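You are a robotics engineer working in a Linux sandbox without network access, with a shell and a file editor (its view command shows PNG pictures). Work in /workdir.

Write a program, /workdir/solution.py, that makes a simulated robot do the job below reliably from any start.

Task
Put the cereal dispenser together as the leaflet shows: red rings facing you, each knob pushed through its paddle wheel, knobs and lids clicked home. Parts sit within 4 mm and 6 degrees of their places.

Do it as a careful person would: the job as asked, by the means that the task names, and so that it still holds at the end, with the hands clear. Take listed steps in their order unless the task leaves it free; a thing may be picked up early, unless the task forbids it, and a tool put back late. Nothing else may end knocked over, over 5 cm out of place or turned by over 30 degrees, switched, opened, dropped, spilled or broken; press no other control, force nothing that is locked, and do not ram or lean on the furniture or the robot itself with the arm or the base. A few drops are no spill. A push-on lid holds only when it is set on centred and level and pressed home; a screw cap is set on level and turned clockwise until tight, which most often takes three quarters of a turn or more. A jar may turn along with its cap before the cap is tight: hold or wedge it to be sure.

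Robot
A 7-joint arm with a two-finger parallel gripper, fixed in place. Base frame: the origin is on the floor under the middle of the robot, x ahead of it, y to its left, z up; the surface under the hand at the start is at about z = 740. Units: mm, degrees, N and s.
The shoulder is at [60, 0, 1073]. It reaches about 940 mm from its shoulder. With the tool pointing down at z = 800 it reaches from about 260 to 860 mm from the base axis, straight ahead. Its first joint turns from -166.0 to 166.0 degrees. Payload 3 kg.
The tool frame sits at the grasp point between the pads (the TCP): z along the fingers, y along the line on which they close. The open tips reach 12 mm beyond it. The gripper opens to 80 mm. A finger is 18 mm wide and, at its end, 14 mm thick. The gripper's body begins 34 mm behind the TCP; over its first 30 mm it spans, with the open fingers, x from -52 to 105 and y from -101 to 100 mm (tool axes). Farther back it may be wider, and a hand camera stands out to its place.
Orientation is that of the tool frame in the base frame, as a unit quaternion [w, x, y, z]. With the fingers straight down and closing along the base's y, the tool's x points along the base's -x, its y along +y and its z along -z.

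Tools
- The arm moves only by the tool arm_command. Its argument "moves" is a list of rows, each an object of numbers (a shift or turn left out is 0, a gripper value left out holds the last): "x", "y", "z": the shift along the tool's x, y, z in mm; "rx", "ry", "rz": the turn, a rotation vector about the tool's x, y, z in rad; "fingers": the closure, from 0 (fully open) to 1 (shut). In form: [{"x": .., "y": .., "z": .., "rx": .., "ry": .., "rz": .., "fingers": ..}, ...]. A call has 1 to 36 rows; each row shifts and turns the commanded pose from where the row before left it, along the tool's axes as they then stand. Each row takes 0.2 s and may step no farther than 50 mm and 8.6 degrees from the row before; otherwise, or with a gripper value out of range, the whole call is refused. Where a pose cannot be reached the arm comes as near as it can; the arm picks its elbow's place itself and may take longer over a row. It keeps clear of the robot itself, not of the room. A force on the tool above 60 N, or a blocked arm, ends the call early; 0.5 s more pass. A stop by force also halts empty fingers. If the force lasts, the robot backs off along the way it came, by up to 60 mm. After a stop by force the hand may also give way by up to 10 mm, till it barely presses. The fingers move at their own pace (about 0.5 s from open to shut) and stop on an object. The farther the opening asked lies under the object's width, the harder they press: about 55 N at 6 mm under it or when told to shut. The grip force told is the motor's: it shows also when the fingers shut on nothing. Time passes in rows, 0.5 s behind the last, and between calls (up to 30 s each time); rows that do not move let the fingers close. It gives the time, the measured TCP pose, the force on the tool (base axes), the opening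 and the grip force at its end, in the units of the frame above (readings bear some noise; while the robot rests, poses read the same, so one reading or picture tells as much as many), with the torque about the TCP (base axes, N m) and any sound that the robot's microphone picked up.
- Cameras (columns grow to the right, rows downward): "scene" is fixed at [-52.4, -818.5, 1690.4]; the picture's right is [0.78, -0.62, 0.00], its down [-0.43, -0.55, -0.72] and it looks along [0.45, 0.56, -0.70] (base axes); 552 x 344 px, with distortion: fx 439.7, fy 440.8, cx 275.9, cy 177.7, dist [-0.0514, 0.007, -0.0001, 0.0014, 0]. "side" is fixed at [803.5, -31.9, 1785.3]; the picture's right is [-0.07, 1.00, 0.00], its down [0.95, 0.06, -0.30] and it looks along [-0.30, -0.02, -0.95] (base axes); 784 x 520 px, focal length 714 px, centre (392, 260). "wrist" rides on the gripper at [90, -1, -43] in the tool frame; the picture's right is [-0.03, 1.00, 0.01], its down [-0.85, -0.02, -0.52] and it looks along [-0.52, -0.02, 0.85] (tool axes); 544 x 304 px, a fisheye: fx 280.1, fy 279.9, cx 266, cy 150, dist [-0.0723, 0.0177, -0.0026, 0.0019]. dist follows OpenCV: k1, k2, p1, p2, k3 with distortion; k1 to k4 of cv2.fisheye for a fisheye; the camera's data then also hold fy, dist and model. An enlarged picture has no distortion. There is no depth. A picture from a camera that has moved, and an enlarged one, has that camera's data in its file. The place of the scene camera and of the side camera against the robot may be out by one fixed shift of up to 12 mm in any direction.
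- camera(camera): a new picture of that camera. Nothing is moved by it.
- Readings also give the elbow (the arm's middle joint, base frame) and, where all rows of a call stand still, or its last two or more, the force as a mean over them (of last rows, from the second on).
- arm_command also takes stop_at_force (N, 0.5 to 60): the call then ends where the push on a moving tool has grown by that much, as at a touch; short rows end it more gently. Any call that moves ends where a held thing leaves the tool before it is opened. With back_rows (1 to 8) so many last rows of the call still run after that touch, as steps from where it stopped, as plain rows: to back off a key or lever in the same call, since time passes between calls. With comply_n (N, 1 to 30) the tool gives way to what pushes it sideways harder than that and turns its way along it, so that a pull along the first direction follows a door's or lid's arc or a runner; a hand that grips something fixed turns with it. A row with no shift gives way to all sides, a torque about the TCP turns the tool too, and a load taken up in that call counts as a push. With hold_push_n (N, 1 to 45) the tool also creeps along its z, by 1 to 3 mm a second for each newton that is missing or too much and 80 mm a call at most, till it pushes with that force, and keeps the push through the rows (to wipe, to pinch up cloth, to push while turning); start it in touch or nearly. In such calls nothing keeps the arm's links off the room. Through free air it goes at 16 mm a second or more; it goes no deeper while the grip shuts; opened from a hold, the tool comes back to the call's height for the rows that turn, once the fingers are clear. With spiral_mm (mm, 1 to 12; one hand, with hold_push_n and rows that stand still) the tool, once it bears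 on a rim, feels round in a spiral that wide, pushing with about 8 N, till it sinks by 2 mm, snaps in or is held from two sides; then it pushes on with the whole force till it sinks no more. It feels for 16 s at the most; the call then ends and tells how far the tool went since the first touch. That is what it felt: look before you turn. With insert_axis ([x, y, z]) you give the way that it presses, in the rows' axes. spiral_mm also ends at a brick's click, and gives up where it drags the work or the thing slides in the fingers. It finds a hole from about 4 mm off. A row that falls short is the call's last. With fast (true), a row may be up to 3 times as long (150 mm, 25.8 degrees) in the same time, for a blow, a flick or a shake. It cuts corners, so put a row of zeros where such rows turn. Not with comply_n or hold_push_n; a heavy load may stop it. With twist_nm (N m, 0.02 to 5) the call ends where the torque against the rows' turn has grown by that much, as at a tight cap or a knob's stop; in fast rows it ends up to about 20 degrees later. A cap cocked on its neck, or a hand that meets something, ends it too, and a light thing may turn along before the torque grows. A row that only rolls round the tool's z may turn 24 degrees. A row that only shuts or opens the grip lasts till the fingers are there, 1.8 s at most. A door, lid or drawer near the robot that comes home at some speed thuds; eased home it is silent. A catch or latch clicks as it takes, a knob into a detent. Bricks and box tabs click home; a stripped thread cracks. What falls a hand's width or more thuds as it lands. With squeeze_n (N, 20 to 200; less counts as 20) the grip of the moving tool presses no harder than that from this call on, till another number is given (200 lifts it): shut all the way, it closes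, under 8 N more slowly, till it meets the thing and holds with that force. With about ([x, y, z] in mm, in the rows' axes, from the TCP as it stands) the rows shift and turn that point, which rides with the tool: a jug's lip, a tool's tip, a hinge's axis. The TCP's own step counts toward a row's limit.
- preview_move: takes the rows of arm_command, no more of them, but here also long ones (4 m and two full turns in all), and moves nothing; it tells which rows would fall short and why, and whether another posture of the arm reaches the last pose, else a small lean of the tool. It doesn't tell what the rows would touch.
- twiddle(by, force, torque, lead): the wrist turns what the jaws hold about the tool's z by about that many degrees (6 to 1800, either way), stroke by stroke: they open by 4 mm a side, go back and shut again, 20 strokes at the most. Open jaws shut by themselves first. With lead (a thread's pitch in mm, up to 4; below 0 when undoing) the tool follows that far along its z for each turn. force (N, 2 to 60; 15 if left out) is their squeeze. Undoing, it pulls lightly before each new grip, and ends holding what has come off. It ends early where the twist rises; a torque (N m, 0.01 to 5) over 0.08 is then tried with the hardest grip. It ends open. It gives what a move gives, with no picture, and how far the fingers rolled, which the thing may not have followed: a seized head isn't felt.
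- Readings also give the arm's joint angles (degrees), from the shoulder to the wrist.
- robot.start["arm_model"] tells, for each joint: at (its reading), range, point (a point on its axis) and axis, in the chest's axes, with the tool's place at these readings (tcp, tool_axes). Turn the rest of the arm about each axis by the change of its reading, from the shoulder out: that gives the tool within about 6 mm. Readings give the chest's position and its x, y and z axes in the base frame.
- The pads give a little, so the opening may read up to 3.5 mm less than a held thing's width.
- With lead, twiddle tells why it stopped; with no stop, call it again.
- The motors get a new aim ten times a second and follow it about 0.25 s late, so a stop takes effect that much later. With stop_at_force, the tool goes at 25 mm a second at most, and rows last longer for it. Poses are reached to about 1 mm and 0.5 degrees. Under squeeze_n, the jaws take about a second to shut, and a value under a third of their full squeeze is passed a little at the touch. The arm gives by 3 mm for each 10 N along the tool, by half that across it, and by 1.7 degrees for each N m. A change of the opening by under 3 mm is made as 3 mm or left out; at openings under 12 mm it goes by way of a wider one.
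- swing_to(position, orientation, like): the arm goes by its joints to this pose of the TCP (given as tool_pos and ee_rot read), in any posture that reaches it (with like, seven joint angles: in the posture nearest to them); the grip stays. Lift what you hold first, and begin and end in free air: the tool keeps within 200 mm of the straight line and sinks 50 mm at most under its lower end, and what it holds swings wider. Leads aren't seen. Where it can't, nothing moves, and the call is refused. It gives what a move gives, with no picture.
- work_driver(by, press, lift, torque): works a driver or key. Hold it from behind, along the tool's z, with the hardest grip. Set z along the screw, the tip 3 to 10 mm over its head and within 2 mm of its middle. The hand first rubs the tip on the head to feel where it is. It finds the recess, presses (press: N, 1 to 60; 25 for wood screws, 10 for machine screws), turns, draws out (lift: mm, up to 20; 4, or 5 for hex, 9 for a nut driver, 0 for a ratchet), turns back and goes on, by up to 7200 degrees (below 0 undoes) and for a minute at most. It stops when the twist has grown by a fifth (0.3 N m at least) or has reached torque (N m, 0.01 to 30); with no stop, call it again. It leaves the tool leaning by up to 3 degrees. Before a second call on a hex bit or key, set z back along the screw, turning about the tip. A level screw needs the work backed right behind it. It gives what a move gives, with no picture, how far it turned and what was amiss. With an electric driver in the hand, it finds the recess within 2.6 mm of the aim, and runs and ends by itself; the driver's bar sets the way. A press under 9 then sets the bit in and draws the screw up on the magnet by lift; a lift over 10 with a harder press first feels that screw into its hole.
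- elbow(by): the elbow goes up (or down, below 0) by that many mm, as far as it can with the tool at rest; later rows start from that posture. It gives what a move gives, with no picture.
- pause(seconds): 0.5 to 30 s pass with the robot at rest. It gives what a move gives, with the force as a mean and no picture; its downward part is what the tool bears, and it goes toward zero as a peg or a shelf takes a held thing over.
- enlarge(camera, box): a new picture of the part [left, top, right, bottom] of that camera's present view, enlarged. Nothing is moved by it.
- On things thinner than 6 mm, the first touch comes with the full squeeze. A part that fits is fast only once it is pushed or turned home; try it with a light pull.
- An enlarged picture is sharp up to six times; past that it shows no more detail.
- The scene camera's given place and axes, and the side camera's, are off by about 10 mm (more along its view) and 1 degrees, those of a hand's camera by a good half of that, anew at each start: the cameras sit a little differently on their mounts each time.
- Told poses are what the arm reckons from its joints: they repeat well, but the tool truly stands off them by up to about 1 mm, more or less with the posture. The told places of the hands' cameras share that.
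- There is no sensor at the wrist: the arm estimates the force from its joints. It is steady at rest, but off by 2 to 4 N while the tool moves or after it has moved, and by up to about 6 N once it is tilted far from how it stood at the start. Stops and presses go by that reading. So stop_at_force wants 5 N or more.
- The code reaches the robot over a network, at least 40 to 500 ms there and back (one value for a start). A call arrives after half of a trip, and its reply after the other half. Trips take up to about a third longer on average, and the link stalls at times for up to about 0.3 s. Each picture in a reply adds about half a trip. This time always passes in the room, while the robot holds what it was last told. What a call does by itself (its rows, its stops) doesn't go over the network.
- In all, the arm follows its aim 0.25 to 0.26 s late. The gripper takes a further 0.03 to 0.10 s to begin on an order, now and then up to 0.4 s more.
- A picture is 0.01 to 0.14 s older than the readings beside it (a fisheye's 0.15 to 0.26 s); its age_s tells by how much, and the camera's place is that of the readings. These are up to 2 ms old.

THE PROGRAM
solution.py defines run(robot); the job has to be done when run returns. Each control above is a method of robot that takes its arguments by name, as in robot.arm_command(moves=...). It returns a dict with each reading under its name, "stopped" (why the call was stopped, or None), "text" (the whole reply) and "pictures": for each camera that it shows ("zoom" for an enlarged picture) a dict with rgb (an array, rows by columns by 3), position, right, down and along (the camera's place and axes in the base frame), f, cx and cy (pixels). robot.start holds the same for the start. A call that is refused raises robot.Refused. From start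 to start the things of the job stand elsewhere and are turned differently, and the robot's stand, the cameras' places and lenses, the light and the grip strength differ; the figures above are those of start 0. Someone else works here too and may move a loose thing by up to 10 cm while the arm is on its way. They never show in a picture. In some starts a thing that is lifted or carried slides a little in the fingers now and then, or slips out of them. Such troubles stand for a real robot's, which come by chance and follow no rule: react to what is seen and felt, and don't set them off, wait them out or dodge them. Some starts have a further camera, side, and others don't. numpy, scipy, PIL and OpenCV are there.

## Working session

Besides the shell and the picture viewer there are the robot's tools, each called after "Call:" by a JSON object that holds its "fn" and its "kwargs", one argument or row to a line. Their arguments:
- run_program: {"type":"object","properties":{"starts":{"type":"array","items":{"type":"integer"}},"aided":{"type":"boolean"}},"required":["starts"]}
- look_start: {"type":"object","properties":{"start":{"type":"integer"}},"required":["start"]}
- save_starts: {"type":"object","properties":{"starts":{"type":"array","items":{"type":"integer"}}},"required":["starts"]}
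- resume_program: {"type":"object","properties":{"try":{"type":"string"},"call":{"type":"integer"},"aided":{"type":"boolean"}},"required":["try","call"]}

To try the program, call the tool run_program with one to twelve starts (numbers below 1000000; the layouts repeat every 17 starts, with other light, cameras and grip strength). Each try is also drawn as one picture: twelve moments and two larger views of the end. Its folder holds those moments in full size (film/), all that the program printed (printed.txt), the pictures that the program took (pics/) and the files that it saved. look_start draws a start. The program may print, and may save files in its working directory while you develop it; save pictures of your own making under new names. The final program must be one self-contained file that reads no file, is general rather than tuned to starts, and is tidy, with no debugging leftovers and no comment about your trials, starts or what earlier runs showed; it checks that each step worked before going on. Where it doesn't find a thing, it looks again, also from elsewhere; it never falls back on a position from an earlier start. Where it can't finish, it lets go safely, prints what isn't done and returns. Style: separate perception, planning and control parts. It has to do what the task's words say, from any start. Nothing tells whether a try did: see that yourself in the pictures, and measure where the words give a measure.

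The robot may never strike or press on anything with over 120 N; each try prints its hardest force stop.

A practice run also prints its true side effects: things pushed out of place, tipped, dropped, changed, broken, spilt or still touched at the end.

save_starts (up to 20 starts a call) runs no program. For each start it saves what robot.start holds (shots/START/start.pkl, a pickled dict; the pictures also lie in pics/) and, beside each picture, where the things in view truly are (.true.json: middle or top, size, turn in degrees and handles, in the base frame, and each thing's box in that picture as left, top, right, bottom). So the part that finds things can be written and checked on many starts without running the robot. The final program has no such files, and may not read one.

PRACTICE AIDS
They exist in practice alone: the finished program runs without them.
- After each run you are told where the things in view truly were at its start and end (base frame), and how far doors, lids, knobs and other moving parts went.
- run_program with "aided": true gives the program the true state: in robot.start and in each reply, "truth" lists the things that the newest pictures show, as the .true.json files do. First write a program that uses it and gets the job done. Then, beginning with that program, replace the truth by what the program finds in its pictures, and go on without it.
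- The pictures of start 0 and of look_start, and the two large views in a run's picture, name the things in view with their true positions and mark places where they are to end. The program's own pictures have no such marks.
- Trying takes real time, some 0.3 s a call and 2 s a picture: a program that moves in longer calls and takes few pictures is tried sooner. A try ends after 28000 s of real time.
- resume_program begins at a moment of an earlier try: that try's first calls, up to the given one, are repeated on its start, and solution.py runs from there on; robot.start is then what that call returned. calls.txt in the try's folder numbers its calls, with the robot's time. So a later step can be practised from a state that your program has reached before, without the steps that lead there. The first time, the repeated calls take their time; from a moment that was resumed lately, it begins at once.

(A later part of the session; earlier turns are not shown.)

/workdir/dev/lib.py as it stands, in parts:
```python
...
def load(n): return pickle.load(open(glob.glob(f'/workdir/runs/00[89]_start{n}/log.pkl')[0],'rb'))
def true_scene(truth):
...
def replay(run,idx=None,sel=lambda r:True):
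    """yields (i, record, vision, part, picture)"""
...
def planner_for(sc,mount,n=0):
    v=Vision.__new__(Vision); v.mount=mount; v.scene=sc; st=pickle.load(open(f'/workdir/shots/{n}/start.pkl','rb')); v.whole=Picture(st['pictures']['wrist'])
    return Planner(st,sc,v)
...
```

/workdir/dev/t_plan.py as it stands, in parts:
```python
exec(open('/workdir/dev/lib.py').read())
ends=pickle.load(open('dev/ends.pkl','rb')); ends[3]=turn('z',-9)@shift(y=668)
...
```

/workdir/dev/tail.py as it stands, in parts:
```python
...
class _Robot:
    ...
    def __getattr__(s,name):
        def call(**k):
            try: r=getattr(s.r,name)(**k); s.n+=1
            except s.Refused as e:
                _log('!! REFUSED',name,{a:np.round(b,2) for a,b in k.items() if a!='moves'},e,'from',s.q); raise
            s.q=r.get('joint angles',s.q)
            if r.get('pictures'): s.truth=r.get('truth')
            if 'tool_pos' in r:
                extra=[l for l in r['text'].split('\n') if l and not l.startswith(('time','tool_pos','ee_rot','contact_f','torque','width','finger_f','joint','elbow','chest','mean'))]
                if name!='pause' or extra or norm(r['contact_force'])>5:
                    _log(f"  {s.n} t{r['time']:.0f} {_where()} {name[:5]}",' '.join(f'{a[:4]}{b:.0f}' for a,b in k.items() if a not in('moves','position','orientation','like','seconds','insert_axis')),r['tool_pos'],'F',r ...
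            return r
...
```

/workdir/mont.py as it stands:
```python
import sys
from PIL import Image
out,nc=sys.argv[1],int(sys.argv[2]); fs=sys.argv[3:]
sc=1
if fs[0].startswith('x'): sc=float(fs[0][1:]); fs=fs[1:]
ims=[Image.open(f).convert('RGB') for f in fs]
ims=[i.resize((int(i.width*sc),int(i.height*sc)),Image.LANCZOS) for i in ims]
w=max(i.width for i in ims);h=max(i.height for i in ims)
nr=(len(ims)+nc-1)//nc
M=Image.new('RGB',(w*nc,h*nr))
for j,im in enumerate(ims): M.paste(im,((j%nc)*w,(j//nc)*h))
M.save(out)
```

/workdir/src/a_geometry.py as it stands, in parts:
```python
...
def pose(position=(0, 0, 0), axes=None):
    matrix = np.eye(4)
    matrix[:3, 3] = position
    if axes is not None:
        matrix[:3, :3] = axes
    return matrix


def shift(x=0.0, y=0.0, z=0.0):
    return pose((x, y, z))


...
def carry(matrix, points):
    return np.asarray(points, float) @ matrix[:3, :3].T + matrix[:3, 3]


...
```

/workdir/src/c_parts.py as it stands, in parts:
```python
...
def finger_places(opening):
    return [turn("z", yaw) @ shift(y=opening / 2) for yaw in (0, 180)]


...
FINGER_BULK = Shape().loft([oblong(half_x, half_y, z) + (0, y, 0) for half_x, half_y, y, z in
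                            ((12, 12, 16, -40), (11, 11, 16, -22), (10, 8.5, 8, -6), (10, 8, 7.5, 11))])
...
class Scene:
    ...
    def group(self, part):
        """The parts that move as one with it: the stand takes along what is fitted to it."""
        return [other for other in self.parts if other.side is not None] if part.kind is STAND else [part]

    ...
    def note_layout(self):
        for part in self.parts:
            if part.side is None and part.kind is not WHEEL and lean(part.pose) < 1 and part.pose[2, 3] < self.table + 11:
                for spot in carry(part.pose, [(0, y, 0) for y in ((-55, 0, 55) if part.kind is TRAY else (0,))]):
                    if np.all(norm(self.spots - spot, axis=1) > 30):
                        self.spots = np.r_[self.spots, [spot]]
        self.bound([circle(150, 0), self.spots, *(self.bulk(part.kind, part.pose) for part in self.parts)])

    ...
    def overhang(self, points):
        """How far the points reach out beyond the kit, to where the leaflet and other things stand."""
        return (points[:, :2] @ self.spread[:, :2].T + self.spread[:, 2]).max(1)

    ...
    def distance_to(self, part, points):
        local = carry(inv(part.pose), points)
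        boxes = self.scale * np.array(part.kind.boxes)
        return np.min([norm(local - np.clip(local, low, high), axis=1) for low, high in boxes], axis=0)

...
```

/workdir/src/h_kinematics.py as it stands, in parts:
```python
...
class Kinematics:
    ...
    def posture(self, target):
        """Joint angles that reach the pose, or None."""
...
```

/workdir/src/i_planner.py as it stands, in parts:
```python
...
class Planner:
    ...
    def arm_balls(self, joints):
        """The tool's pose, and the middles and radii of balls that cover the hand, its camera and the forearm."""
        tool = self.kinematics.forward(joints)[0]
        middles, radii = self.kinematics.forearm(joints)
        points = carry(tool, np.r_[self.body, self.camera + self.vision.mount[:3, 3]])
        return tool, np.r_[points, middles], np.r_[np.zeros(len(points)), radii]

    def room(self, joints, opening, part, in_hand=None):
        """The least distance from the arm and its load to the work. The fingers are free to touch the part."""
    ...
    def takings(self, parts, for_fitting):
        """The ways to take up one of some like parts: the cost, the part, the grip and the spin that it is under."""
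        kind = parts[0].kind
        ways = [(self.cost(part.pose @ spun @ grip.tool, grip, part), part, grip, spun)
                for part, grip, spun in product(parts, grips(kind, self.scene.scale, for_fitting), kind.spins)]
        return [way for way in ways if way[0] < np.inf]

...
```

```bash
cd /workdir && cp -r src old/src_031; python - <<'E'
import re
L=open('runs/031_start13/log.txt').read().split('\n')
for i,l in enumerate(L):
    m=re.search(r'F \[(.*?)\]',l)
    if m and (max(abs(float(x)) for x in m.group(1).split(','))>38 or '60' in l.split(' w ')[1][5:]): print(*[x[:190] for x in L[i-1:i+2]],sep='\n'); print()
E
grep -B4 'missed' runs/031_start10/log.txt | cut -c1-190; grep -h -B1 'not where' runs/031*/log.txt | grep -v '^!!\|^--'| cut -c1-150; grep 'fit_knob\|press_home' runs/031_start16/log.txt | grep -v fit_lid | cut -c1-130
```

```text
  233 t368 lower/set_in arm_c stop12 comp3 [592.7, 22.8, 907.0] F [-1.6, -0.4, 2.4] w 46.4 
  234 t369 fit_wheel/release arm_c  [592.2, 22.8, 907.2] F [-0.4, 0.3, 1.1] w 57.3 stops so far: 1, the hardest at 60 N | stopped in row 1: the force on the tool passed its limit at 60 N (th
  235 t370 install/back_off arm_c  [592.1, 22.9, 947.2] F [-0.9, -1.4, 0.1] w 51.5 stops so far: 1, the hardest at 60 N

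  234 t369 fit_wheel/release arm_c  [592.2, 22.8, 907.2] F [-0.4, 0.3, 1.1] w 57.3 stops so far: 1, the hardest at 60 N | stopped in row 1: the force on the tool passed its limit at 60 N (th
  235 t370 install/back_off arm_c  [592.1, 22.9, 947.2] F [-0.9, -1.4, 0.1] w 51.5 stops so far: 1, the hardest at 60 N
  236 t371 travel/swing swing  [593.4, 22.3, 992.3] F [-0.6, -0.4, 0.0] w 51.5 stops so far: 1, the hardest at 60 N

  235 t370 install/back_off arm_c  [592.1, 22.9, 947.2] F [-0.9, -1.4, 0.1] w 51.5 stops so far: 1, the hardest at 60 N
  236 t371 travel/swing swing  [593.4, 22.3, 992.3] F [-0.6, -0.4, 0.0] w 51.5 stops so far: 1, the hardest at 60 N
  237 t372 install arm_c  [593.5, 22.3, 992.1] F [-0.5, -0.4, 0.2] w 80.0 stops so far: 1, the hardest at 60 N

  236 t371 travel/swing swing  [593.4, 22.3, 992.3] F [-0.6, -0.4, 0.0] w 51.5 stops so far: 1, the hardest at 60 N
  237 t372 install arm_c  [593.5, 22.3, 992.1] F [-0.5, -0.4, 0.2] w 80.0 stops so far: 1, the hardest at 60 N
  238 t374 install pause  [593.4, 22.3, 992.1] F [-0.5, -0.5, 0.1] w 80.0 stops so far: 1, the hardest at 60 N

  237 t372 install arm_c  [593.5, 22.3, 992.1] F [-0.5, -0.4, 0.2] w 80.0 stops so far: 1, the hardest at 60 N
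  238 t374 install pause  [593.4, 22.3, 992.1] F [-0.5, -0.5, 0.1] w 80.0 stops so far: 1, the hardest at 60 N
    o49 paddle wheel sup 0.76 [-0.5  0.  -0.7  0.1  0.  -1. ] at [591.4  23.2 881.7] -5.9

== paddle wheel 1
  240 t375 fetch/pick arm_c  [593.5, 22.3, 992.1] F [-0.4, -0.4, 0.2] w 80.0 stops so far: 1, the hardest at 60 N
  241 t378 travel/swing swing  [544.3, 396.0, 904.8] F [-0.6, -1.2, 0.3] w 80.0 stops so far: 1, the hardest at 60 N

  240 t375 fetch/pick arm_c  [593.5, 22.3, 992.1] F [-0.4, -0.4, 0.2] w 80.0 stops so far: 1, the hardest at 60 N
  241 t378 travel/swing swing  [544.3, 396.0, 904.8] F [-0.6, -1.2, 0.3] w 80.0 stops so far: 1, the hardest at 60 N
  242 t379 hover/travel arm_c stop12 [545.6, 412.1, 904.7] F [-0.2, -0.5, 0.8] w 80.0 stops so far: 1, the hardest at 60 N

  241 t378 travel/swing swing  [544.3, 396.0, 904.8] F [-0.6, -1.2, 0.3] w 80.0 stops so far: 1, the hardest at 60 N
  242 t379 hover/travel arm_c stop12 [545.6, 412.1, 904.7] F [-0.2, -0.5, 0.8] w 80.0 stops so far: 1, the hardest at 60 N
  243 t381 hover/travel arm_c stop12 [545.6, 412.0, 874.8] F [-0.6, 0.2, 1.6] w 80.0 stops so far: 1, the hardest at 60 N

  242 t379 hover/travel arm_c stop12 [545.6, 412.1, 904.7] F [-0.2, -0.5, 0.8] w 80.0 stops so far: 1, the hardest at 60 N
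  243 t381 hover/travel arm_c stop12 [545.6, 412.0, 874.8] F [-0.6, 0.2, 1.6] w 80.0 stops so far: 1, the hardest at 60 N
  244 t382 pick/sight pause  [545.6, 412.0, 875.0] F [-0.7, 0.0, 1.7] w 80.0 stops so far: 1, the hardest at 60 N

  243 t381 hover/travel arm_c stop12 [545.6, 412.0, 874.8] F [-0.6, 0.2, 1.6] w 80.0 stops so far: 1, the hardest at 60 N
  244 t382 pick/sight pause  [545.6, 412.0, 875.0] F [-0.7, 0.0, 1.7] w 80.0 stops so far: 1, the hardest at 60 N
    o50 paddle wheel sup 0.75 [-0.5  0.3  0.4  0.   0.  -0. ] at [546.2 411.2 769. ] 149.4

    o50 paddle wheel sup 0.75 [-0.5  0.3  0.4  0.   0.  -0. ] at [546.2 411.2 769. ] 149.4
  246 t384 fetch/pick arm_c  [545.6, 412.0, 874.9] F [-0.6, 0.2, 1.6] w 58.1 stops so far: 1, the hardest at 60 N
  247 t386 pick/creep arm_c stop8 [546.4, 411.7, 830.1] F [-0.2, -0.5, 1.9] w 58.1 stops so far: 1, the hardest at 60 N

  246 t384 fetch/pick arm_c  [545.6, 412.0, 874.9] F [-0.6, 0.2, 1.6] w 58.1 stops so far: 1, the hardest at 60 N
  247 t386 pick/creep arm_c stop8 [546.4, 411.7, 830.1] F [-0.2, -0.5, 1.9] w 58.1 stops so far: 1, the hardest at 60 N
  248 t387 pick/sight pause  [546.4, 411.7, 830.4] F [-0.2, -0.4, 1.9] w 58.1 stops so far: 1, the hardest at 60 N

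  247 t386 pick/creep arm_c stop8 [546.4, 411.7, 830.1] F [-0.2, -0.5, 1.9] w 58.1 stops so far: 1, the hardest at 60 N
  248 t387 pick/sight pause  [546.4, 411.7, 830.4] F [-0.2, -0.4, 1.9] w 58.1 stops so far: 1, the hardest at 60 N
    o51 paddle wheel sup 0.79 [ 0.2 -0.1  0.4  0.   0.  -0. ] at [546.1 411.3 769.4] 149.4

    o51 paddle wheel sup 0.79 [ 0.2 -0.1  0.4  0.   0.  -0. ] at [546.1 411.3 769.4] 149.4
  250 t391 fetch/pick arm_c stop8 [546.4, 411.6, 790.9] F [-0.9, -1.2, 1.0] w 58.1 stops so far: 1, the hardest at 60 N
  251 t392 fetch/pick arm_c  [546.3, 411.6, 790.7] F [-0.9, -1.2, 1.0] w 46.4 stops so far: 1, the hardest at 60 N

  250 t391 fetch/pick arm_c stop8 [546.4, 411.6, 790.9] F [-0.9, -1.2, 1.0] w 58.1 stops so far: 1, the hardest at 60 N
  251 t392 fetch/pick arm_c  [546.3, 411.6, 790.7] F [-0.9, -1.2, 1.0] w 46.4 stops so far: 1, the hardest at 60 N
  252 t394 pick/back_off arm_c  [546.2, 411.5, 834.8] F [-0.9, 0.1, -0.6] w 46.4 stops so far: 1, the hardest at 60 N

  251 t392 fetch/pick arm_c  [546.3, 411.6, 790.7] F [-0.9, -1.2, 1.0] w 46.4 stops so far: 1, the hardest at 60 N
  252 t394 pick/back_off arm_c  [546.2, 411.5, 834.8] F [-0.9, 0.1, -0.6] w 46.4 stops so far: 1, the hardest at 60 N
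  253 t395 bring/travel arm_c  [545.7, 411.1, 955.8] F [-0.3, 0.2, -0.7] w 46.4 stops so far: 1, the hardest at 60 N

  252 t394 pick/back_off arm_c  [546.2, 411.5, 834.8] F [-0.9, 0.1, -0.6] w 46.4 stops so far: 1, the hardest at 60 N
  253 t395 bring/travel arm_c  [545.7, 411.1, 955.8] F [-0.3, 0.2, -0.7] w 46.4 stops so far: 1, the hardest at 60 N
  254 t396 bring/travel arm_c  [545.0, 395.3, 955.9] F [-0.9, -0.2, 0.3] w 46.4 stops so far: 1, the hardest at 60 N

  253 t395 bring/travel arm_c  [545.7, 411.1, 955.8] F [-0.3, 0.2, -0.7] w 46.4 stops so far: 1, the hardest at 60 N
  254 t396 bring/travel arm_c  [545.0, 395.3, 955.9] F [-0.9, -0.2, 0.3] w 46.4 stops so far: 1, the hardest at 60 N
  255 t398 travel/swing swing  [532.1, 136.6, 959.3] F [-0.7, 0.4, -0.1] w 46.4 stops so far: 1, the hardest at 60 N

  254 t396 bring/travel arm_c  [545.0, 395.3, 955.9] F [-0.9, -0.2, 0.3] w 46.4 stops so far: 1, the hardest at 60 N
  255 t398 travel/swing swing  [532.1, 136.6, 959.3] F [-0.7, 0.4, -0.1] w 46.4 stops so far: 1, the hardest at 60 N
  256 t399 bring/sight pause  [532.2, 137.0, 959.2] F [-0.9, 0.4, -0.4] w 46.4 stops so far: 1, the hardest at 60 N

  255 t398 travel/swing swing  [532.1, 136.6, 959.3] F [-0.7, 0.4, -0.1] w 46.4 stops so far: 1, the hardest at 60 N
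  256 t399 bring/sight pause  [532.2, 137.0, 959.2] F [-0.9, 0.4, -0.4] w 46.4 stops so far: 1, the hardest at 60 N
    o52 chute sup 0.73 [ 0.9 -0.1 -0.2  0.   0.   0. ] at [603.  136.  834.6] -5.3

    o54 paddle wheel* sup 0.79 [ 0.3 -0.2  0.2 -0.1 -0.4  0.4] at [531.9 136.7 937.8] 174.1
  259 t404 lower/creep arm_c stop8 [602.6, 136.8, 966.7] F [-1.4, -0.4, 0.2] w 46.4 stops so far: 1, the hardest at 60 N
  260 t405 hold_at/creep arm_c stop8 [603.1, 136.3, 949.9] F [-2.7, 0.4, 1.6] w 46.4 stops so far: 1, the hardest at 60 N

  259 t404 lower/creep arm_c stop8 [602.6, 136.8, 966.7] F [-1.4, -0.4, 0.2] w 46.4 stops so far: 1, the hardest at 60 N
  260 t405 hold_at/creep arm_c stop8 [603.1, 136.3, 949.9] F [-2.7, 0.4, 1.6] w 46.4 stops so far: 1, the hardest at 60 N
  261 t406 hold_at/sight pause  [602.9, 136.7, 950.2] F [-2.8, 0.5, 1.4] w 46.4 stops so far: 1, the hardest at 60 N

  260 t405 hold_at/creep arm_c stop8 [603.1, 136.3, 949.9] F [-2.7, 0.4, 1.6] w 46.4 stops so far: 1, the hardest at 60 N
  261 t406 hold_at/sight pause  [602.9, 136.7, 950.2] F [-2.8, 0.5, 1.4] w 46.4 stops so far: 1, the hardest at 60 N
    o55 paddle wheel* sup 0.77 [-0.   0.  -0.1  0.1  0.1  0.1] at [602.8 136.3 928.5] 174.6

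    o56 paddle wheel* sup 0.77 [-0.1  0.  -0.   0.1  0.4  0. ] at [602.8 136.3 928.5] 174.6
  263 t408 hold_at/creep arm_c stop8 [602.9, 136.7, 950.1] F [-2.8, 0.4, 1.5] w 46.4 stops so far: 1, the hardest at 60 N
  264 t412 lower/set_in arm_c stop12 comp3 [602.9, 136.7, 907.1] F [-0.2, -2.3, 3.6] w 46.4 stops so far: 1, the hardest at 60 N

  263 t408 hold_at/creep arm_c stop8 [602.9, 136.7, 950.1] F [-2.8, 0.4, 1.5] w 46.4 stops so far: 1, the hardest at 60 N
  264 t412 lower/set_in arm_c stop12 comp3 [602.9, 136.7, 907.1] F [-0.2, -2.3, 3.6] w 46.4 stops so far: 1, the hardest at 60 N
  265 t412 fit_wheel/release arm_c  [602.8, 136.6, 906.3] F [0.0, -0.8, 2.0] w 57.3 stops so far: 1, the hardest at 60 N

  264 t412 lower/set_in arm_c stop12 comp3 [602.9, 136.7, 907.1] F [-0.2, -2.3, 3.6] w 46.4 stops so far: 1, the hardest at 60 N
  265 t412 fit_wheel/release arm_c  [602.8, 136.6, 906.3] F [0.0, -0.8, 2.0] w 57.3 stops so far: 1, the hardest at 60 N
  266 t414 install/back_off arm_c  [603.6, 136.2, 946.1] F [-0.6, 0.2, -0.4] w 57.3 stops so far: 1, the hardest at 60 N

  265 t412 fit_wheel/release arm_c  [602.8, 136.6, 906.3] F [0.0, -0.8, 2.0] w 57.3 stops so far: 1, the hardest at 60 N
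  266 t414 install/back_off arm_c  [603.6, 136.2, 946.1] F [-0.6, 0.2, -0.4] w 57.3 stops so far: 1, the hardest at 60 N
  267 t415 travel/swing swing  [603.6, 136.6, 992.6] F [-1.2, 0.0, 0.0] w 57.3 stops so far: 1, the hardest at 60 N

  266 t414 install/back_off arm_c  [603.6, 136.2, 946.1] F [-0.6, 0.2, -0.4] w 57.3 stops so far: 1, the hardest at 60 N
  267 t415 travel/swing swing  [603.6, 136.6, 992.6] F [-1.2, 0.0, 0.0] w 57.3 stops so far: 1, the hardest at 60 N
  268 t416 install arm_c  [603.7, 136.6, 992.5] F [-1.3, 0.0, 0.2] w 80.0 stops so far: 1, the hardest at 60 N

  267 t415 travel/swing swing  [603.6, 136.6, 992.6] F [-1.2, 0.0, 0.0] w 57.3 stops so far: 1, the hardest at 60 N
  268 t416 install arm_c  [603.7, 136.6, 992.5] F [-1.3, 0.0, 0.2] w 80.0 stops so far: 1, the hardest at 60 N
  269 t417 install pause  [603.7, 136.6, 992.5] F [-1.3, 0.0, 0.1] w 80.0 stops so far: 1, the hardest at 60 N

  268 t416 install arm_c  [603.7, 136.6, 992.5] F [-1.3, 0.0, 0.2] w 80.0 stops so far: 1, the hardest at 60 N
  269 t417 install pause  [603.7, 136.6, 992.5] F [-1.3, 0.0, 0.1] w 80.0 stops so far: 1, the hardest at 60 N
    o57 paddle wheel sup 0.80 [-1.5 -0.5 -0.5  0.  -0.1  0. ] at [601.5 135.7 881.8] -5.2

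== wing knob 1
  271 t418 fetch/pick arm_c  [603.7, 136.7, 992.5] F [-1.3, 0.0, 0.2] w 80.0 stops so far: 1, the hardest at 60 N
  272 t422 travel/swing swing  [400.9, -159.3, 866.1] F [0.8, 0.1, 0.8] w 80.0 stops so far: 1, the hardest at 60 N

  271 t418 fetch/pick arm_c  [603.7, 136.7, 992.5] F [-1.3, 0.0, 0.2] w 80.0 stops so far: 1, the hardest at 60 N
  272 t422 travel/swing swing  [400.9, -159.3, 866.1] F [0.8, 0.1, 0.8] w 80.0 stops so far: 1, the hardest at 60 N
  273 t425 hover/travel arm_c stop12 [400.3, -159.2, 836.2] F [0.0, 0.3, 0.7] w 80.0 stops so far: 1, the hardest at 60 N

  272 t422 travel/swing swing  [400.9, -159.3, 866.1] F [0.8, 0.1, 0.8] w 80.0 stops so far: 1, the hardest at 60 N
  273 t425 hover/travel arm_c stop12 [400.3, -159.2, 836.2] F [0.0, 0.3, 0.7] w 80.0 stops so far: 1, the hardest at 60 N
  274 t426 pick/sight pause  [400.1, -159.4, 836.2] F [0.0, 0.2, 0.6] w 80.0 stops so far: 1, the hardest at 60 N

  273 t425 hover/travel arm_c stop12 [400.3, -159.2, 836.2] F [0.0, 0.3, 0.7] w 80.0 stops so far: 1, the hardest at 60 N
  274 t426 pick/sight pause  [400.1, -159.4, 836.2] F [0.0, 0.2, 0.6] w 80.0 stops so far: 1, the hardest at 60 N
    o58 wing knob sup 0.67 [ 0.  -0.3  0.6  0.   0.  -0.1] at [ 375.4 -150.3  746.9] 7.7

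    o58 wing knob sup 0.67 [ 0.  -0.3  0.6  0.   0.  -0.1] at [ 375.4 -150.3  746.9] 7.7
  276 t428 fetch/pick arm_c  [400.2, -159.3, 836.3] F [-0.6, 0.4, 0.4] w 53.0 stops so far: 1, the hardest at 60 N
  277 t430 pick/creep arm_c stop8 [377.0, -150.2, 791.5] F [-0.2, -0.8, 1.1] w 53.0 stops so far: 1, the hardest at 60 N

  276 t428 fetch/pick arm_c  [400.2, -159.3, 836.3] F [-0.6, 0.4, 0.4] w 53.0 stops so far: 1, the hardest at 60 N
  277 t430 pick/creep arm_c stop8 [377.0, -150.2, 791.5] F [-0.2, -0.8, 1.1] w 53.0 stops so far: 1, the hardest at 60 N
  278 t432 pick/sight pause  [377.0, -150.2, 791.6] F [-0.3, -0.7, 1.1] w 53.0 stops so far: 1, the hardest at 60 N

  277 t430 pick/creep arm_c stop8 [377.0, -150.2, 791.5] F [-0.2, -0.8, 1.1] w 53.0 stops so far: 1, the hardest at 60 N
  278 t432 pick/sight pause  [377.0, -150.2, 791.6] F [-0.3, -0.7, 1.1] w 53.0 stops so far: 1, the hardest at 60 N
    o59 wing knob sup 0.69 [ 0.2  0.4 -0.   0.   0.   0. ] at [ 375.6 -149.9  746.9] 7.7

    o59 wing knob sup 0.69 [ 0.2  0.4 -0.   0.   0.   0. ] at [ 375.6 -149.9  746.9] 7.7
  280 t435 fetch/pick arm_c stop8 [377.1, -150.0, 750.9] F [-0.2, -0.2, 1.7] w 53.0 stops so far: 1, the hardest at 60 N
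  281 t437 fetch/pick arm_c  [377.2, -149.8, 751.2] F [-0.2, -0.9, -0.1] w 41.7 stops so far: 1, the hardest at 60 N

  280 t435 fetch/pick arm_c stop8 [377.1, -150.0, 750.9] F [-0.2, -0.2, 1.7] w 53.0 stops so far: 1, the hardest at 60 N
  281 t437 fetch/pick arm_c  [377.2, -149.8, 751.2] F [-0.2, -0.9, -0.1] w 41.7 stops so far: 1, the hardest at 60 N
  282 t438 pick/back_off arm_c  [376.8, -149.5, 795.9] F [-0.5, -0.7, 0.2] w 41.7 stops so far: 1, the hardest at 60 N

  281 t437 fetch/pick arm_c  [377.2, -149.8, 751.2] F [-0.2, -0.9, -0.1] w 41.7 stops so far: 1, the hardest at 60 N
  282 t438 pick/back_off arm_c  [376.8, -149.5, 795.9] F [-0.5, -0.7, 0.2] w 41.7 stops so far: 1, the hardest at 60 N
  283 t443 travel/swing swing  [556.7, 105.6, 941.6] F [-0.1, -1.5, 0.3] w 41.7 stops so far: 1, the hardest at 60 N

  282 t438 pick/back_off arm_c  [376.8, -149.5, 795.9] F [-0.5, -0.7, 0.2] w 41.7 stops so far: 1, the hardest at 60 N
  283 t443 travel/swing swing  [556.7, 105.6, 941.6] F [-0.1, -1.5, 0.3] w 41.7 stops so far: 1, the hardest at 60 N
  284 t444 bring/sight pause  [556.8, 105.7, 941.6] F [-0.3, -1.6, 0.4] w 41.7 stops so far: 1, the hardest at 60 N

  283 t443 travel/swing swing  [556.7, 105.6, 941.6] F [-0.1, -1.5, 0.3] w 41.7 stops so far: 1, the hardest at 60 N
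  284 t444 bring/sight pause  [556.8, 105.7, 941.6] F [-0.3, -1.6, 0.4] w 41.7 stops so far: 1, the hardest at 60 N
    o60 chute sup 0.69 [-0.5  0.   0.4  0.   0.   0.1] at [602.5 136.1 835. ] -5.2

    o62 wing knob* sup 0.69 [-0.  -0.   0.7  0.2 -0.5 -0. ] at [554.8 106.  937.4] -5.0
  287 t446 install/fit_knob arm_c  [484.9, 147.2, 933.0] F [0.7, -1.2, 0.6] w 41.7 stops so far: 1, the hardest at 60 N
  288 t449 hold_at/creep arm_c stop8 [493.3, 145.8, 887.5] F [-0.4, 0.0, 0.4] w 41.7 stops so far: 1, the hardest at 60 N

  287 t446 install/fit_knob arm_c  [484.9, 147.2, 933.0] F [0.7, -1.2, 0.6] w 41.7 stops so far: 1, the hardest at 60 N
  288 t449 hold_at/creep arm_c stop8 [493.3, 145.8, 887.5] F [-0.4, 0.0, 0.4] w 41.7 stops so far: 1, the hardest at 60 N
  289 t450 hold_at/sight pause  [493.2, 145.8, 887.7] F [-0.4, 0.1, 0.5] w 41.7 stops so far: 1, the hardest at 60 N
< truncated lines 176-706 >
...] w 33.9 stops so far: 1, the hardest at 60 N
  450 t715 travel/swing swing  [603.8, 136.1, 1130.7] F [0.3, -0.5, 0.0] w 33.9 stops so far: 1, the hardest at 60 N

  449 t714 install/back_off arm_c  [603.6, 136.3, 1085.3] F [-0.4, 0.1, -1.2] w 33.9 stops so far: 1, the hardest at 60 N
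  450 t715 travel/swing swing  [603.8, 136.1, 1130.7] F [0.3, -0.5, 0.0] w 33.9 stops so far: 1, the hardest at 60 N
  451 t716 install arm_c  [603.8, 136.1, 1130.6] F [0.4, -0.5, 0.0] w 80.0 stops so far: 1, the hardest at 60 N

  450 t715 travel/swing swing  [603.8, 136.1, 1130.7] F [0.3, -0.5, 0.0] w 33.9 stops so far: 1, the hardest at 60 N
  451 t716 install arm_c  [603.8, 136.1, 1130.6] F [0.4, -0.5, 0.0] w 80.0 stops so far: 1, the hardest at 60 N
== lid -1

== lid -1
  452 t718 fetch/pick arm_c  [603.8, 136.1, 1130.6] F [0.3, -0.4, 0.0] w 80.0 stops so far: 1, the hardest at 60 N
  453 t725 travel/swing swing  [482.1, -136.5, 1030.5] F [-0.4, -0.6, 1.0] w 80.0 stops so far: 1, the hardest at 60 N

  452 t718 fetch/pick arm_c  [603.8, 136.1, 1130.6] F [0.3, -0.4, 0.0] w 80.0 stops so far: 1, the hardest at 60 N
  453 t725 travel/swing swing  [482.1, -136.5, 1030.5] F [-0.4, -0.6, 1.0] w 80.0 stops so far: 1, the hardest at 60 N
  454 t735 hover/travel arm_c stop12 [616.0, -174.6, 850.0] F [-0.3, -0.4, 0.6] w 80.0 stops so far: 1, the hardest at 60 N

  453 t725 travel/swing swing  [482.1, -136.5, 1030.5] F [-0.4, -0.6, 1.0] w 80.0 stops so far: 1, the hardest at 60 N
  454 t735 hover/travel arm_c stop12 [616.0, -174.6, 850.0] F [-0.3, -0.4, 0.6] w 80.0 stops so far: 1, the hardest at 60 N
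  455 t736 pick/sight pause  [616.2, -174.6, 849.9] F [-0.3, -0.2, 0.4] w 80.0 stops so far: 1, the hardest at 60 N

  454 t735 hover/travel arm_c stop12 [616.0, -174.6, 850.0] F [-0.3, -0.4, 0.6] w 80.0 stops so far: 1, the hardest at 60 N
  455 t736 pick/sight pause  [616.2, -174.6, 849.9] F [-0.3, -0.2, 0.4] w 80.0 stops so far: 1, the hardest at 60 N
    o101 lid sup 0.72 [ 0.1  0.3  0.4  0.   0.  -0. ] at [ 615.9 -174.5  738.2] 25.3

    o101 lid sup 0.72 [ 0.1  0.3  0.4  0.   0.  -0. ] at [ 615.9 -174.5  738.2] 25.3
  457 t737 fetch/pick arm_c  [616.2, -174.6, 849.9] F [-0.4, -0.2, 0.5] w 33.5 stops so far: 1, the hardest at 60 N
  458 t740 pick/creep arm_c stop8 [616.9, -174.6, 804.9] F [-1.0, -0.4, 1.6] w 33.5 stops so far: 1, the hardest at 60 N

  457 t737 fetch/pick arm_c  [616.2, -174.6, 849.9] F [-0.4, -0.2, 0.5] w 33.5 stops so far: 1, the hardest at 60 N
  458 t740 pick/creep arm_c stop8 [616.9, -174.6, 804.9] F [-1.0, -0.4, 1.6] w 33.5 stops so far: 1, the hardest at 60 N
  459 t741 pick/sight pause  [616.8, -174.6, 805.1] F [-1.1, -0.5, 1.5] w 33.5 stops so far: 1, the hardest at 60 N

  458 t740 pick/creep arm_c stop8 [616.9, -174.6, 804.9] F [-1.0, -0.4, 1.6] w 33.5 stops so far: 1, the hardest at 60 N
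  459 t741 pick/sight pause  [616.8, -174.6, 805.1] F [-1.1, -0.5, 1.5] w 33.5 stops so far: 1, the hardest at 60 N
    o102 lid sup 0.67 [-0.  -0.3  0.2  0.   0.   0. ] at [ 616.  -174.8  738.4] 25.3

    o102 lid sup 0.67 [-0.  -0.3  0.2  0.   0.   0. ] at [ 616.  -174.8  738.4] 25.3
  461 t745 fetch/pick arm_c stop8 [616.5, -174.8, 765.9] F [-0.5, -0.4, 1.5] w 33.5 stops so far: 1, the hardest at 60 N
  462 t746 fetch/pick arm_c  [616.5, -174.8, 766.0] F [-0.6, -0.4, 1.3] w 21.8 stops so far: 1, the hardest at 60 N

  461 t745 fetch/pick arm_c stop8 [616.5, -174.8, 765.9] F [-0.5, -0.4, 1.5] w 33.5 stops so far: 1, the hardest at 60 N
  462 t746 fetch/pick arm_c  [616.5, -174.8, 766.0] F [-0.6, -0.4, 1.3] w 21.8 stops so far: 1, the hardest at 60 N
  463 t747 pick/back_off arm_c  [615.7, -174.6, 811.1] F [-1.1, -0.3, 0.9] w 21.8 stops so far: 1, the hardest at 60 N

  462 t746 fetch/pick arm_c  [616.5, -174.8, 766.0] F [-0.6, -0.4, 1.3] w 21.8 stops so far: 1, the hardest at 60 N
  463 t747 pick/back_off arm_c  [615.7, -174.6, 811.1] F [-1.1, -0.3, 0.9] w 21.8 stops so far: 1, the hardest at 60 N
!! REFUSED swing_to {'position': array([ 591.4,  -46.5, 1179.5]), 'orientation': array([ 0. ,  0.1,  1. , -0. ]), 'like': array([ -5. ,  -5.3,   0. , 108.8,  -0. ,  76.6,   0.6])} it found n

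!! REFUSED swing_to {'position': array([ 591.4,  -46.5, 1179.5]), 'orientation': array([ 0. ,  0.1,  1. , -0. ]), 'like': array([ -5. ,  -5.3,   0. , 108.8,  -0. ,  76.6,   0.6])} it found n
  464 t749 travel/swing swing  [635.1, -203.7, 910.9] F [-0.2, -0.1, -1.6] w 21.8 stops so far: 1, the hardest at 60 N
  465 t750 travel/swing swing  [636.5, -226.0, 1007.2] F [-0.2, -0.3, -0.1] w 21.8 stops so far: 1, the hardest at 60 N

  464 t749 travel/swing swing  [635.1, -203.7, 910.9] F [-0.2, -0.1, -1.6] w 21.8 stops so far: 1, the hardest at 60 N
  465 t750 travel/swing swing  [636.5, -226.0, 1007.2] F [-0.2, -0.3, -0.1] w 21.8 stops so far: 1, the hardest at 60 N
  466 t751 travel/swing swing  [626.9, -234.9, 1095.2] F [-0.8, -1.1, 0.2] w 21.8 stops so far: 1, the hardest at 60 N

  465 t750 travel/swing swing  [636.5, -226.0, 1007.2] F [-0.2, -0.3, -0.1] w 21.8 stops so far: 1, the hardest at 60 N
  466 t751 travel/swing swing  [626.9, -234.9, 1095.2] F [-0.8, -1.1, 0.2] w 21.8 stops so far: 1, the hardest at 60 N
  467 t752 travel/swing swing  [611.0, -228.5, 1166.1] F [0.0, -1.6, -0.1] w 21.8 stops so far: 1, the hardest at 60 N

  466 t751 travel/swing swing  [626.9, -234.9, 1095.2] F [-0.8, -1.1, 0.2] w 21.8 stops so far: 1, the hardest at 60 N
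  467 t752 travel/swing swing  [611.0, -228.5, 1166.1] F [0.0, -1.6, -0.1] w 21.8 stops so far: 1, the hardest at 60 N
  468 t754 travel/swing swing  [596.7, -209.1, 1218.1] F [-0.9, -1.4, -0.6] w 21.8 stops so far: 1, the hardest at 60 N

  467 t752 travel/swing swing  [611.0, -228.5, 1166.1] F [0.0, -1.6, -0.1] w 21.8 stops so far: 1, the hardest at 60 N
  468 t754 travel/swing swing  [596.7, -209.1, 1218.1] F [-0.9, -1.4, -0.6] w 21.8 stops so far: 1, the hardest at 60 N
  469 t755 travel/swing swing  [586.5, -179.1, 1247.0] F [0.0, -1.7, -0.2] w 21.8 stops so far: 1, the hardest at 60 N

  468 t754 travel/swing swing  [596.7, -209.1, 1218.1] F [-0.9, -1.4, -0.6] w 21.8 stops so far: 1, the hardest at 60 N
  469 t755 travel/swing swing  [586.5, -179.1, 1247.0] F [0.0, -1.7, -0.2] w 21.8 stops so far: 1, the hardest at 60 N
  470 t756 travel/swing swing  [583.2, -144.7, 1254.3] F [-0.8, -0.7, -0.4] w 21.8 stops so far: 1, the hardest at 60 N

  469 t755 travel/swing swing  [586.5, -179.1, 1247.0] F [0.0, -1.7, -0.2] w 21.8 stops so far: 1, the hardest at 60 N
  470 t756 travel/swing swing  [583.2, -144.7, 1254.3] F [-0.8, -0.7, -0.4] w 21.8 stops so far: 1, the hardest at 60 N
  471 t758 travel/swing swing  [585.2, -109.5, 1242.2] F [-1.0, -0.8, 0.4] w 21.8 stops so far: 1, the hardest at 60 N

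  470 t756 travel/swing swing  [583.2, -144.7, 1254.3] F [-0.8, -0.7, -0.4] w 21.8 stops so far: 1, the hardest at 60 N
  471 t758 travel/swing swing  [585.2, -109.5, 1242.2] F [-1.0, -0.8, 0.4] w 21.8 stops so far: 1, the hardest at 60 N
  472 t759 travel/swing swing  [588.9, -77.5, 1214.4] F [-1.0, -1.4, -0.2] w 21.8 stops so far: 1, the hardest at 60 N

  471 t758 travel/swing swing  [585.2, -109.5, 1242.2] F [-1.0, -0.8, 0.4] w 21.8 stops so far: 1, the hardest at 60 N
  472 t759 travel/swing swing  [588.9, -77.5, 1214.4] F [-1.0, -1.4, -0.2] w 21.8 stops so far: 1, the hardest at 60 N
  473 t760 travel/swing swing  [591.6, -46.6, 1179.4] F [0.3, -0.4, 0.8] w 21.8 stops so far: 1, the hardest at 60 N

  472 t759 travel/swing swing  [588.9, -77.5, 1214.4] F [-1.0, -1.4, -0.2] w 21.8 stops so far: 1, the hardest at 60 N
  473 t760 travel/swing swing  [591.6, -46.6, 1179.4] F [0.3, -0.4, 0.8] w 21.8 stops so far: 1, the hardest at 60 N
  474 t761 bring/sight pause  [591.9, -46.4, 1179.2] F [0.0, -0.6, 0.9] w 21.8 stops so far: 1, the hardest at 60 N

  473 t760 travel/swing swing  [591.6, -46.6, 1179.4] F [0.3, -0.4, 0.8] w 21.8 stops so far: 1, the hardest at 60 N
  474 t761 bring/sight pause  [591.9, -46.4, 1179.2] F [0.0, -0.6, 0.9] w 21.8 stops so far: 1, the hardest at 60 N
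    o103 hopper sup 0.72 [0.1 0.5 0.8 0.  0.  0.2] at [592.   23.9 888.5] -5.3

    o105 lid* sup 0.76 [-0.  -0.1  0.5 -0.   0.2 -0.2] at [ 592.8  -46.6 1151.4] 174.7
  477 t766 lower/creep arm_c stop8 [593.0, 24.3, 1160.1] F [-0.4, -2.3, 0.9] w 21.8 stops so far: 1, the hardest at 60 N
  478 t770 hold_at/creep arm_c stop8 [593.2, 24.3, 1063.5] F [-1.4, -1.2, 0.7] w 21.8 stops so far: 1, the hardest at 60 N

  477 t766 lower/creep arm_c stop8 [593.0, 24.3, 1160.1] F [-0.4, -2.3, 0.9] w 21.8 stops so far: 1, the hardest at 60 N
  478 t770 hold_at/creep arm_c stop8 [593.2, 24.3, 1063.5] F [-1.4, -1.2, 0.7] w 21.8 stops so far: 1, the hardest at 60 N
  479 t772 hold_at/sight pause  [593.2, 24.3, 1063.9] F [-1.4, -1.2, 0.6] w 21.8 stops so far: 1, the hardest at 60 N

  478 t770 hold_at/creep arm_c stop8 [593.2, 24.3, 1063.5] F [-1.4, -1.2, 0.7] w 21.8 stops so far: 1, the hardest at 60 N
  479 t772 hold_at/sight pause  [593.2, 24.3, 1063.9] F [-1.4, -1.2, 0.6] w 21.8 stops so far: 1, the hardest at 60 N
    o106 lid* sup 0.79 [-0.1 -0.1  0.  -0.2  0.2  0. ] at [ 593.5   24.4 1035.9] 174.7

    o107 lid* sup 0.79 [-0.1 -0.2  0.  -0.3  0.2  0. ] at [ 593.5   24.4 1035.9] 174.7
  481 t773 hold_at/creep arm_c stop8 [593.2, 24.4, 1063.9] F [-0.8, -1.4, 0.7] w 21.8 stops so far: 1, the hardest at 60 N
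  482 t775 lower/set_in arm_c stop12 comp3 [592.7, 24.5, 1046.0] F [-1.5, -0.5, 5.7] w 21.8 stops so far: 1, the hardest at 60 N

  481 t773 hold_at/creep arm_c stop8 [593.2, 24.4, 1063.9] F [-0.8, -1.4, 0.7] w 21.8 stops so far: 1, the hardest at 60 N
  482 t775 lower/set_in arm_c stop12 comp3 [592.7, 24.5, 1046.0] F [-1.5, -0.5, 5.7] w 21.8 stops so far: 1, the hardest at 60 N
  483 t777 fit_lid/press_home arm_c stop14 [594.0, 24.1, 1045.0] F [-1.6, -1.5, 1.3] w 21.8 heard: snap | stops so far: 1, the hardest at 60 N | stopped in row 5: the force on the tool chang

  482 t775 lower/set_in arm_c stop12 comp3 [592.7, 24.5, 1046.0] F [-1.5, -0.5, 5.7] w 21.8 stops so far: 1, the hardest at 60 N
  483 t777 fit_lid/press_home arm_c stop14 [594.0, 24.1, 1045.0] F [-1.6, -1.5, 1.3] w 21.8 heard: snap | stops so far: 1, the hardest at 60 N | stopped in row 5: the force on the tool chang
  484 t778 fit_lid/press_home arm_c  [592.6, 24.3, 1045.2] F [-0.2, -1.1, 0.2] w 21.8 stops so far: 1, the hardest at 60 N

  483 t777 fit_lid/press_home arm_c stop14 [594.0, 24.1, 1045.0] F [-1.6, -1.5, 1.3] w 21.8 heard: snap | stops so far: 1, the hardest at 60 N | stopped in row 5: the force on the tool chang
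  484 t778 fit_lid/press_home arm_c  [592.6, 24.3, 1045.2] F [-0.2, -1.1, 0.2] w 21.8 stops so far: 1, the hardest at 60 N
  485 t779 fit_lid/release arm_c  [592.7, 24.4, 1044.1] F [-0.7, -1.3, -0.1] w 33.9 stops so far: 1, the hardest at 60 N

  484 t778 fit_lid/press_home arm_c  [592.6, 24.3, 1045.2] F [-0.2, -1.1, 0.2] w 21.8 stops so far: 1, the hardest at 60 N
  485 t779 fit_lid/release arm_c  [592.7, 24.4, 1044.1] F [-0.7, -1.3, -0.1] w 33.9 stops so far: 1, the hardest at 60 N
  486 t780 install/back_off arm_c  [592.6, 24.2, 1084.2] F [-0.8, -0.9, -1.1] w 33.9 stops so far: 1, the hardest at 60 N

  485 t779 fit_lid/release arm_c  [592.7, 24.4, 1044.1] F [-0.7, -1.3, -0.1] w 33.9 stops so far: 1, the hardest at 60 N
  486 t780 install/back_off arm_c  [592.6, 24.2, 1084.2] F [-0.8, -0.9, -1.1] w 33.9 stops so far: 1, the hardest at 60 N
  487 t781 hover/travel arm_c  [592.7, 24.3, 1114.5] F [-0.5, -1.1, -0.8] w 33.9 stops so far: 1, the hardest at 60 N

  486 t780 install/back_off arm_c  [592.6, 24.2, 1084.2] F [-0.8, -0.9, -1.1] w 33.9 stops so far: 1, the hardest at 60 N
  487 t781 hover/travel arm_c  [592.7, 24.3, 1114.5] F [-0.5, -1.1, -0.8] w 33.9 stops so far: 1, the hardest at 60 N
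  488 t782 travel/swing swing  [594.3, 24.5, 1130.0] F [-0.5, -0.8, 0.2] w 33.9 stops so far: 1, the hardest at 60 N

  487 t781 hover/travel arm_c  [592.7, 24.3, 1114.5] F [-0.5, -1.1, -0.8] w 33.9 stops so far: 1, the hardest at 60 N
  488 t782 travel/swing swing  [594.3, 24.5, 1130.0] F [-0.5, -0.8, 0.2] w 33.9 stops so far: 1, the hardest at 60 N
  489 t783 install arm_c  [594.3, 24.5, 1130.2] F [-0.8, -0.5, 0.9] w 79.6 stops so far: 1, the hardest at 60 N

  488 t782 travel/swing swing  [594.3, 24.5, 1130.0] F [-0.5, -0.8, 0.2] w 33.9 stops so far: 1, the hardest at 60 N
  489 t783 install arm_c  [594.3, 24.5, 1130.2] F [-0.8, -0.5, 0.9] w 79.6 stops so far: 1, the hardest at 60 N
  490 t784 empty_hand/back_off arm_c  [593.4, 23.6, 1170.7] F [0.2, -0.3, -0.9] w 79.6 stops so far: 1, the hardest at 60 N

  489 t783 install arm_c  [594.3, 24.5, 1130.2] F [-0.8, -0.5, 0.9] w 79.6 stops so far: 1, the hardest at 60 N
  490 t784 empty_hand/back_off arm_c  [593.4, 23.6, 1170.7] F [0.2, -0.3, -0.9] w 79.6 stops so far: 1, the hardest at 60 N
  491 t786 travel/swing swing  [380.1, 0.3, 1168.5] F [0.4, -1.0, 0.0] w 79.6 stops so far: 1, the hardest at 60 N

  490 t784 empty_hand/back_off arm_c  [593.4, 23.6, 1170.7] F [0.2, -0.3, -0.9] w 79.6 stops so far: 1, the hardest at 60 N
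  491 t786 travel/swing swing  [380.1, 0.3, 1168.5] F [0.4, -1.0, 0.0] w 79.6 stops so far: 1, the hardest at 60 N
cpu 74.517780809

  301 t487 fetch/pick arm_c  [552.5, -21.6, 841.8] F [0.1, -0.1, 1.7] w 53.9 
  302 t490 pick/creep arm_c stop8 [554.4, -21.8, 797.3] F [-0.1, 1.2, 1.1] w 53.9 
    o66 wing knob sup 0.74 [ 0.4 -0.  -0.2  0.   0.  -0. ] at [552.4 -21.5 752.2] -9.9
  305 t495 fetch/pick arm_c stop8 [554.4, -22.0, 767.7] F [-0.5, 0.3, 2.6] w 53.9 stopped in row 12: the force on the tool changed by as much as was asked; t
!! SETBACK fetch/pick the fingers missed the wing knob
    o77 hopper sup 0.08 [ 0.9  4.4 -0.7  0.   0.   0.1] at [761.4 298.9 737.3] 61.9
    o89 lid sup 0.14 [-2.7 -0.7  0.3  0.   0.   1.6] at [ 359.5 -409.2  741.6] 88.0
    o23 crumb tray sup 0.10 [ 0.7 -0.7 -0.2  0.   0.  -0.2] at [417.2 -45.8 739.8] 170.2
    o23 crumb tray sup 0.08 [-5.9 -0.4  1.4  0.   0.  -0.3] at [386.3 252.8 734. ] -176.0
    o125 hopper* sup 0.40 [-0.1 -0.1  7.1 -0.1  0.1  0.2] at [554.2 362.5 938.5] -170.6
  294 t438 install/fit_knob arm_c  [456.8, -44.7, 944.9] F [1.0, 0.3, 0.1] w 44.7 
  299 t451 install/fit_knob arm_c stop6 [528.9, -54.4, 900.8] F [-0.3, 1.7, -1.2] w 44.7 
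  300 t452 fit_knob/press_home arm_c stop9 [535.6, -55.1, 899.9] F [-4.2, 1.7, -0.9] w 44.7 heard: snap
  301 t453 fit_knob/press_home arm_c  [535.0, -54.8, 901.2] F [0.4, 0.5, -1.9] w 44.7 
  302 t454 fit_knob/release arm_c  [534.9, -54.8, 901.2] F [-0.9, 1.3, -1.3] w 55.7 
  330 t498 install/fit_knob arm_c  [442.7, -162.0, 944.4] F [1.5, -0.4, -0.5] w 44.7 
  335 t511 install/fit_knob arm_c stop6 [517.1, -173.9, 898.6] F [-1.0, 2.3, -0.2] w 44.7 heard: snap | stopped in row 34: the for
  336 t512 fit_knob/press_home arm_c  [517.1, -173.9, 898.6] F [-0.8, 2.2, -0.3] w 44.7 
  337 t513 fit_knob/release arm_c  [517.1, -174.0, 899.0] F [0.4, 1.1, -1.0] w 55.7 
```

```bash
cd /workdir && sed -i "s/'elbow','chest','mean'/'elbow','chest','mean','stops so'/" dev/tail.py; grep -A200 'missed' runs/031_start10/log.txt | grep 'fetch/pick arm_c stop8' | head -1 | cut -c1-120; cat > /tmp/t7.py <<'E'
exec(open('dev/lib.py').read())
i,r,v,part,p=next(replay('031_start10',[66])); sc=v.scene; pl=planner_for(sc,v.mount); T=r['tool']@shift(z=30); q=pl.kinematics.posture(T); print(q.round(),pl.room(q,54,part))
i,r,v,part,p=next(replay('031_start13',[101])); sc=v.scene; pl=planner_for(sc,v.mount); s0=true_scene(load(13)['truth']); s0.note_layout(); sc.spread=s0.spread
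for c,_,g,sp in sorted(pl.takings([part],True),key=itemgetter(0))[:4]:
    T=part.pose@sp@g.tool; q=pl.kinematics.posture(T); print(round(c,1),q.round(),round(pl.room(q,g.opening,part)),sc.overhang(pl.arm_balls(q)[1]).max().round())
E
python /tmp/t7.py | head; grep -h 'fit_knob' runs/02[1-7]*/log.txt runs/031*/log.txt | grep snap | grep -o 'stop[0-9][0-9]* ' | sort | uniq -c
```

```text
  355 t580 fetch/pick arm_c stop8 [584.2, -27.1, 756.5] F [0.7, 1.3, 1.2] w 19.2 
[  -2.   27.    0.  136.    0.   17. -173.] 15.333890828354285
2.8 [-18.  43.   0. 101.   1.  57.   2.] 20 71.0
3.0 [-12.  35.  -7. 122. -42.  14.  88.] 22 32.0
3.3 [-22.  40.   2. 106.  17.  50.  31.] 43 58.0
3.7 [ -40.   39.   21.  117.  -28.   29. -204.] 30 57.0
      1 stop10 
      1 stop15 
     30 stop6 
      2 stop8 
      4 stop9 
```

```bash
cd /workdir && cat > /tmp/t7.py <<'E'
exec(open('dev/lib.py').read())
i,r,v,part,p=next(replay('031_start10',[66])); sc=v.scene; pl=planner_for(sc,v.mount); T=r['tool']@shift(z=30); q=pl.kinematics.posture(T)
t,m,rad=pl.arm_balls(q); F=np.concatenate([carry(T@p,FINGER_BULK.triangles[:,0]) for p in finger_places(54)])
for o in sc.parts[:-1]:
    d=sc.distance_to(o,m)-rad; f=sc.distance_to(o,F).min()
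    if min(d.min(),f)<50: print(o.kind.name,o.pose[:2,3],d.min().round(),carry(inv(T),m[d.argmin()]).round(),f.round())
E
python /tmp/t7.py | head; grep -A75 'missed' runs/031_start10/log.txt | grep ' sup ' | cut -c1-100 | head -9; python mont.py v/a.png 2 x0.7 runs/031_start10/o065.jpg runs/031_start10/o066.jpg
```

```text
lid [744.21 -14.66] 47.0 [111.  -3. -33.] 126.0
lid [ 507.42 -115.6 ] 21.0 [-26. 102. -34.] 15.0
    o67 stand sup 0.48 [-0.   0.3  0.   0.   0.   0. ] at [670.2 228.6 743.9] -30.9
    o69 hopper sup 0.59 [ 0. -0.  0.  0.  0.  0.] at [735.8 492.7 743.4] 84.0
    o71 hopper sup 0.42 [-0.  0.  0.  0.  0.  0.] at [435.7 631.4 744.1] 29.7
    o73 lid sup 0.69 [-0.  0.  0.  0.  0.  0.] at [744.2 -14.7 744.4] -18.3
    o75 lid sup 0.73 [ 0. -0.  0.  0.  0.  0.] at [ 580.  -116.7  744.6] 65.8
    o77 wing knob sup 0.66 [ 0.  0.  0.  0.  0. -0.] at [550.3 -21.2 752.9] -9.8
    o78 wing knob sup 0.78 [ 0.2 -0.  -0.2  0.   0.   0. ] at [550.6 -21.3 752.6] -9.8
    o79 wing knob sup 0.80 [ 0.1  0.1 -0.3  0.   0.   0.1] at [550.7 -21.2 752.3] -9.7
    o80 wing knob* sup 0.91 [-0.2  0.1  0.2  0.3  0.1 -0.1] at [414.2 312.4 811.5] 11.9
```

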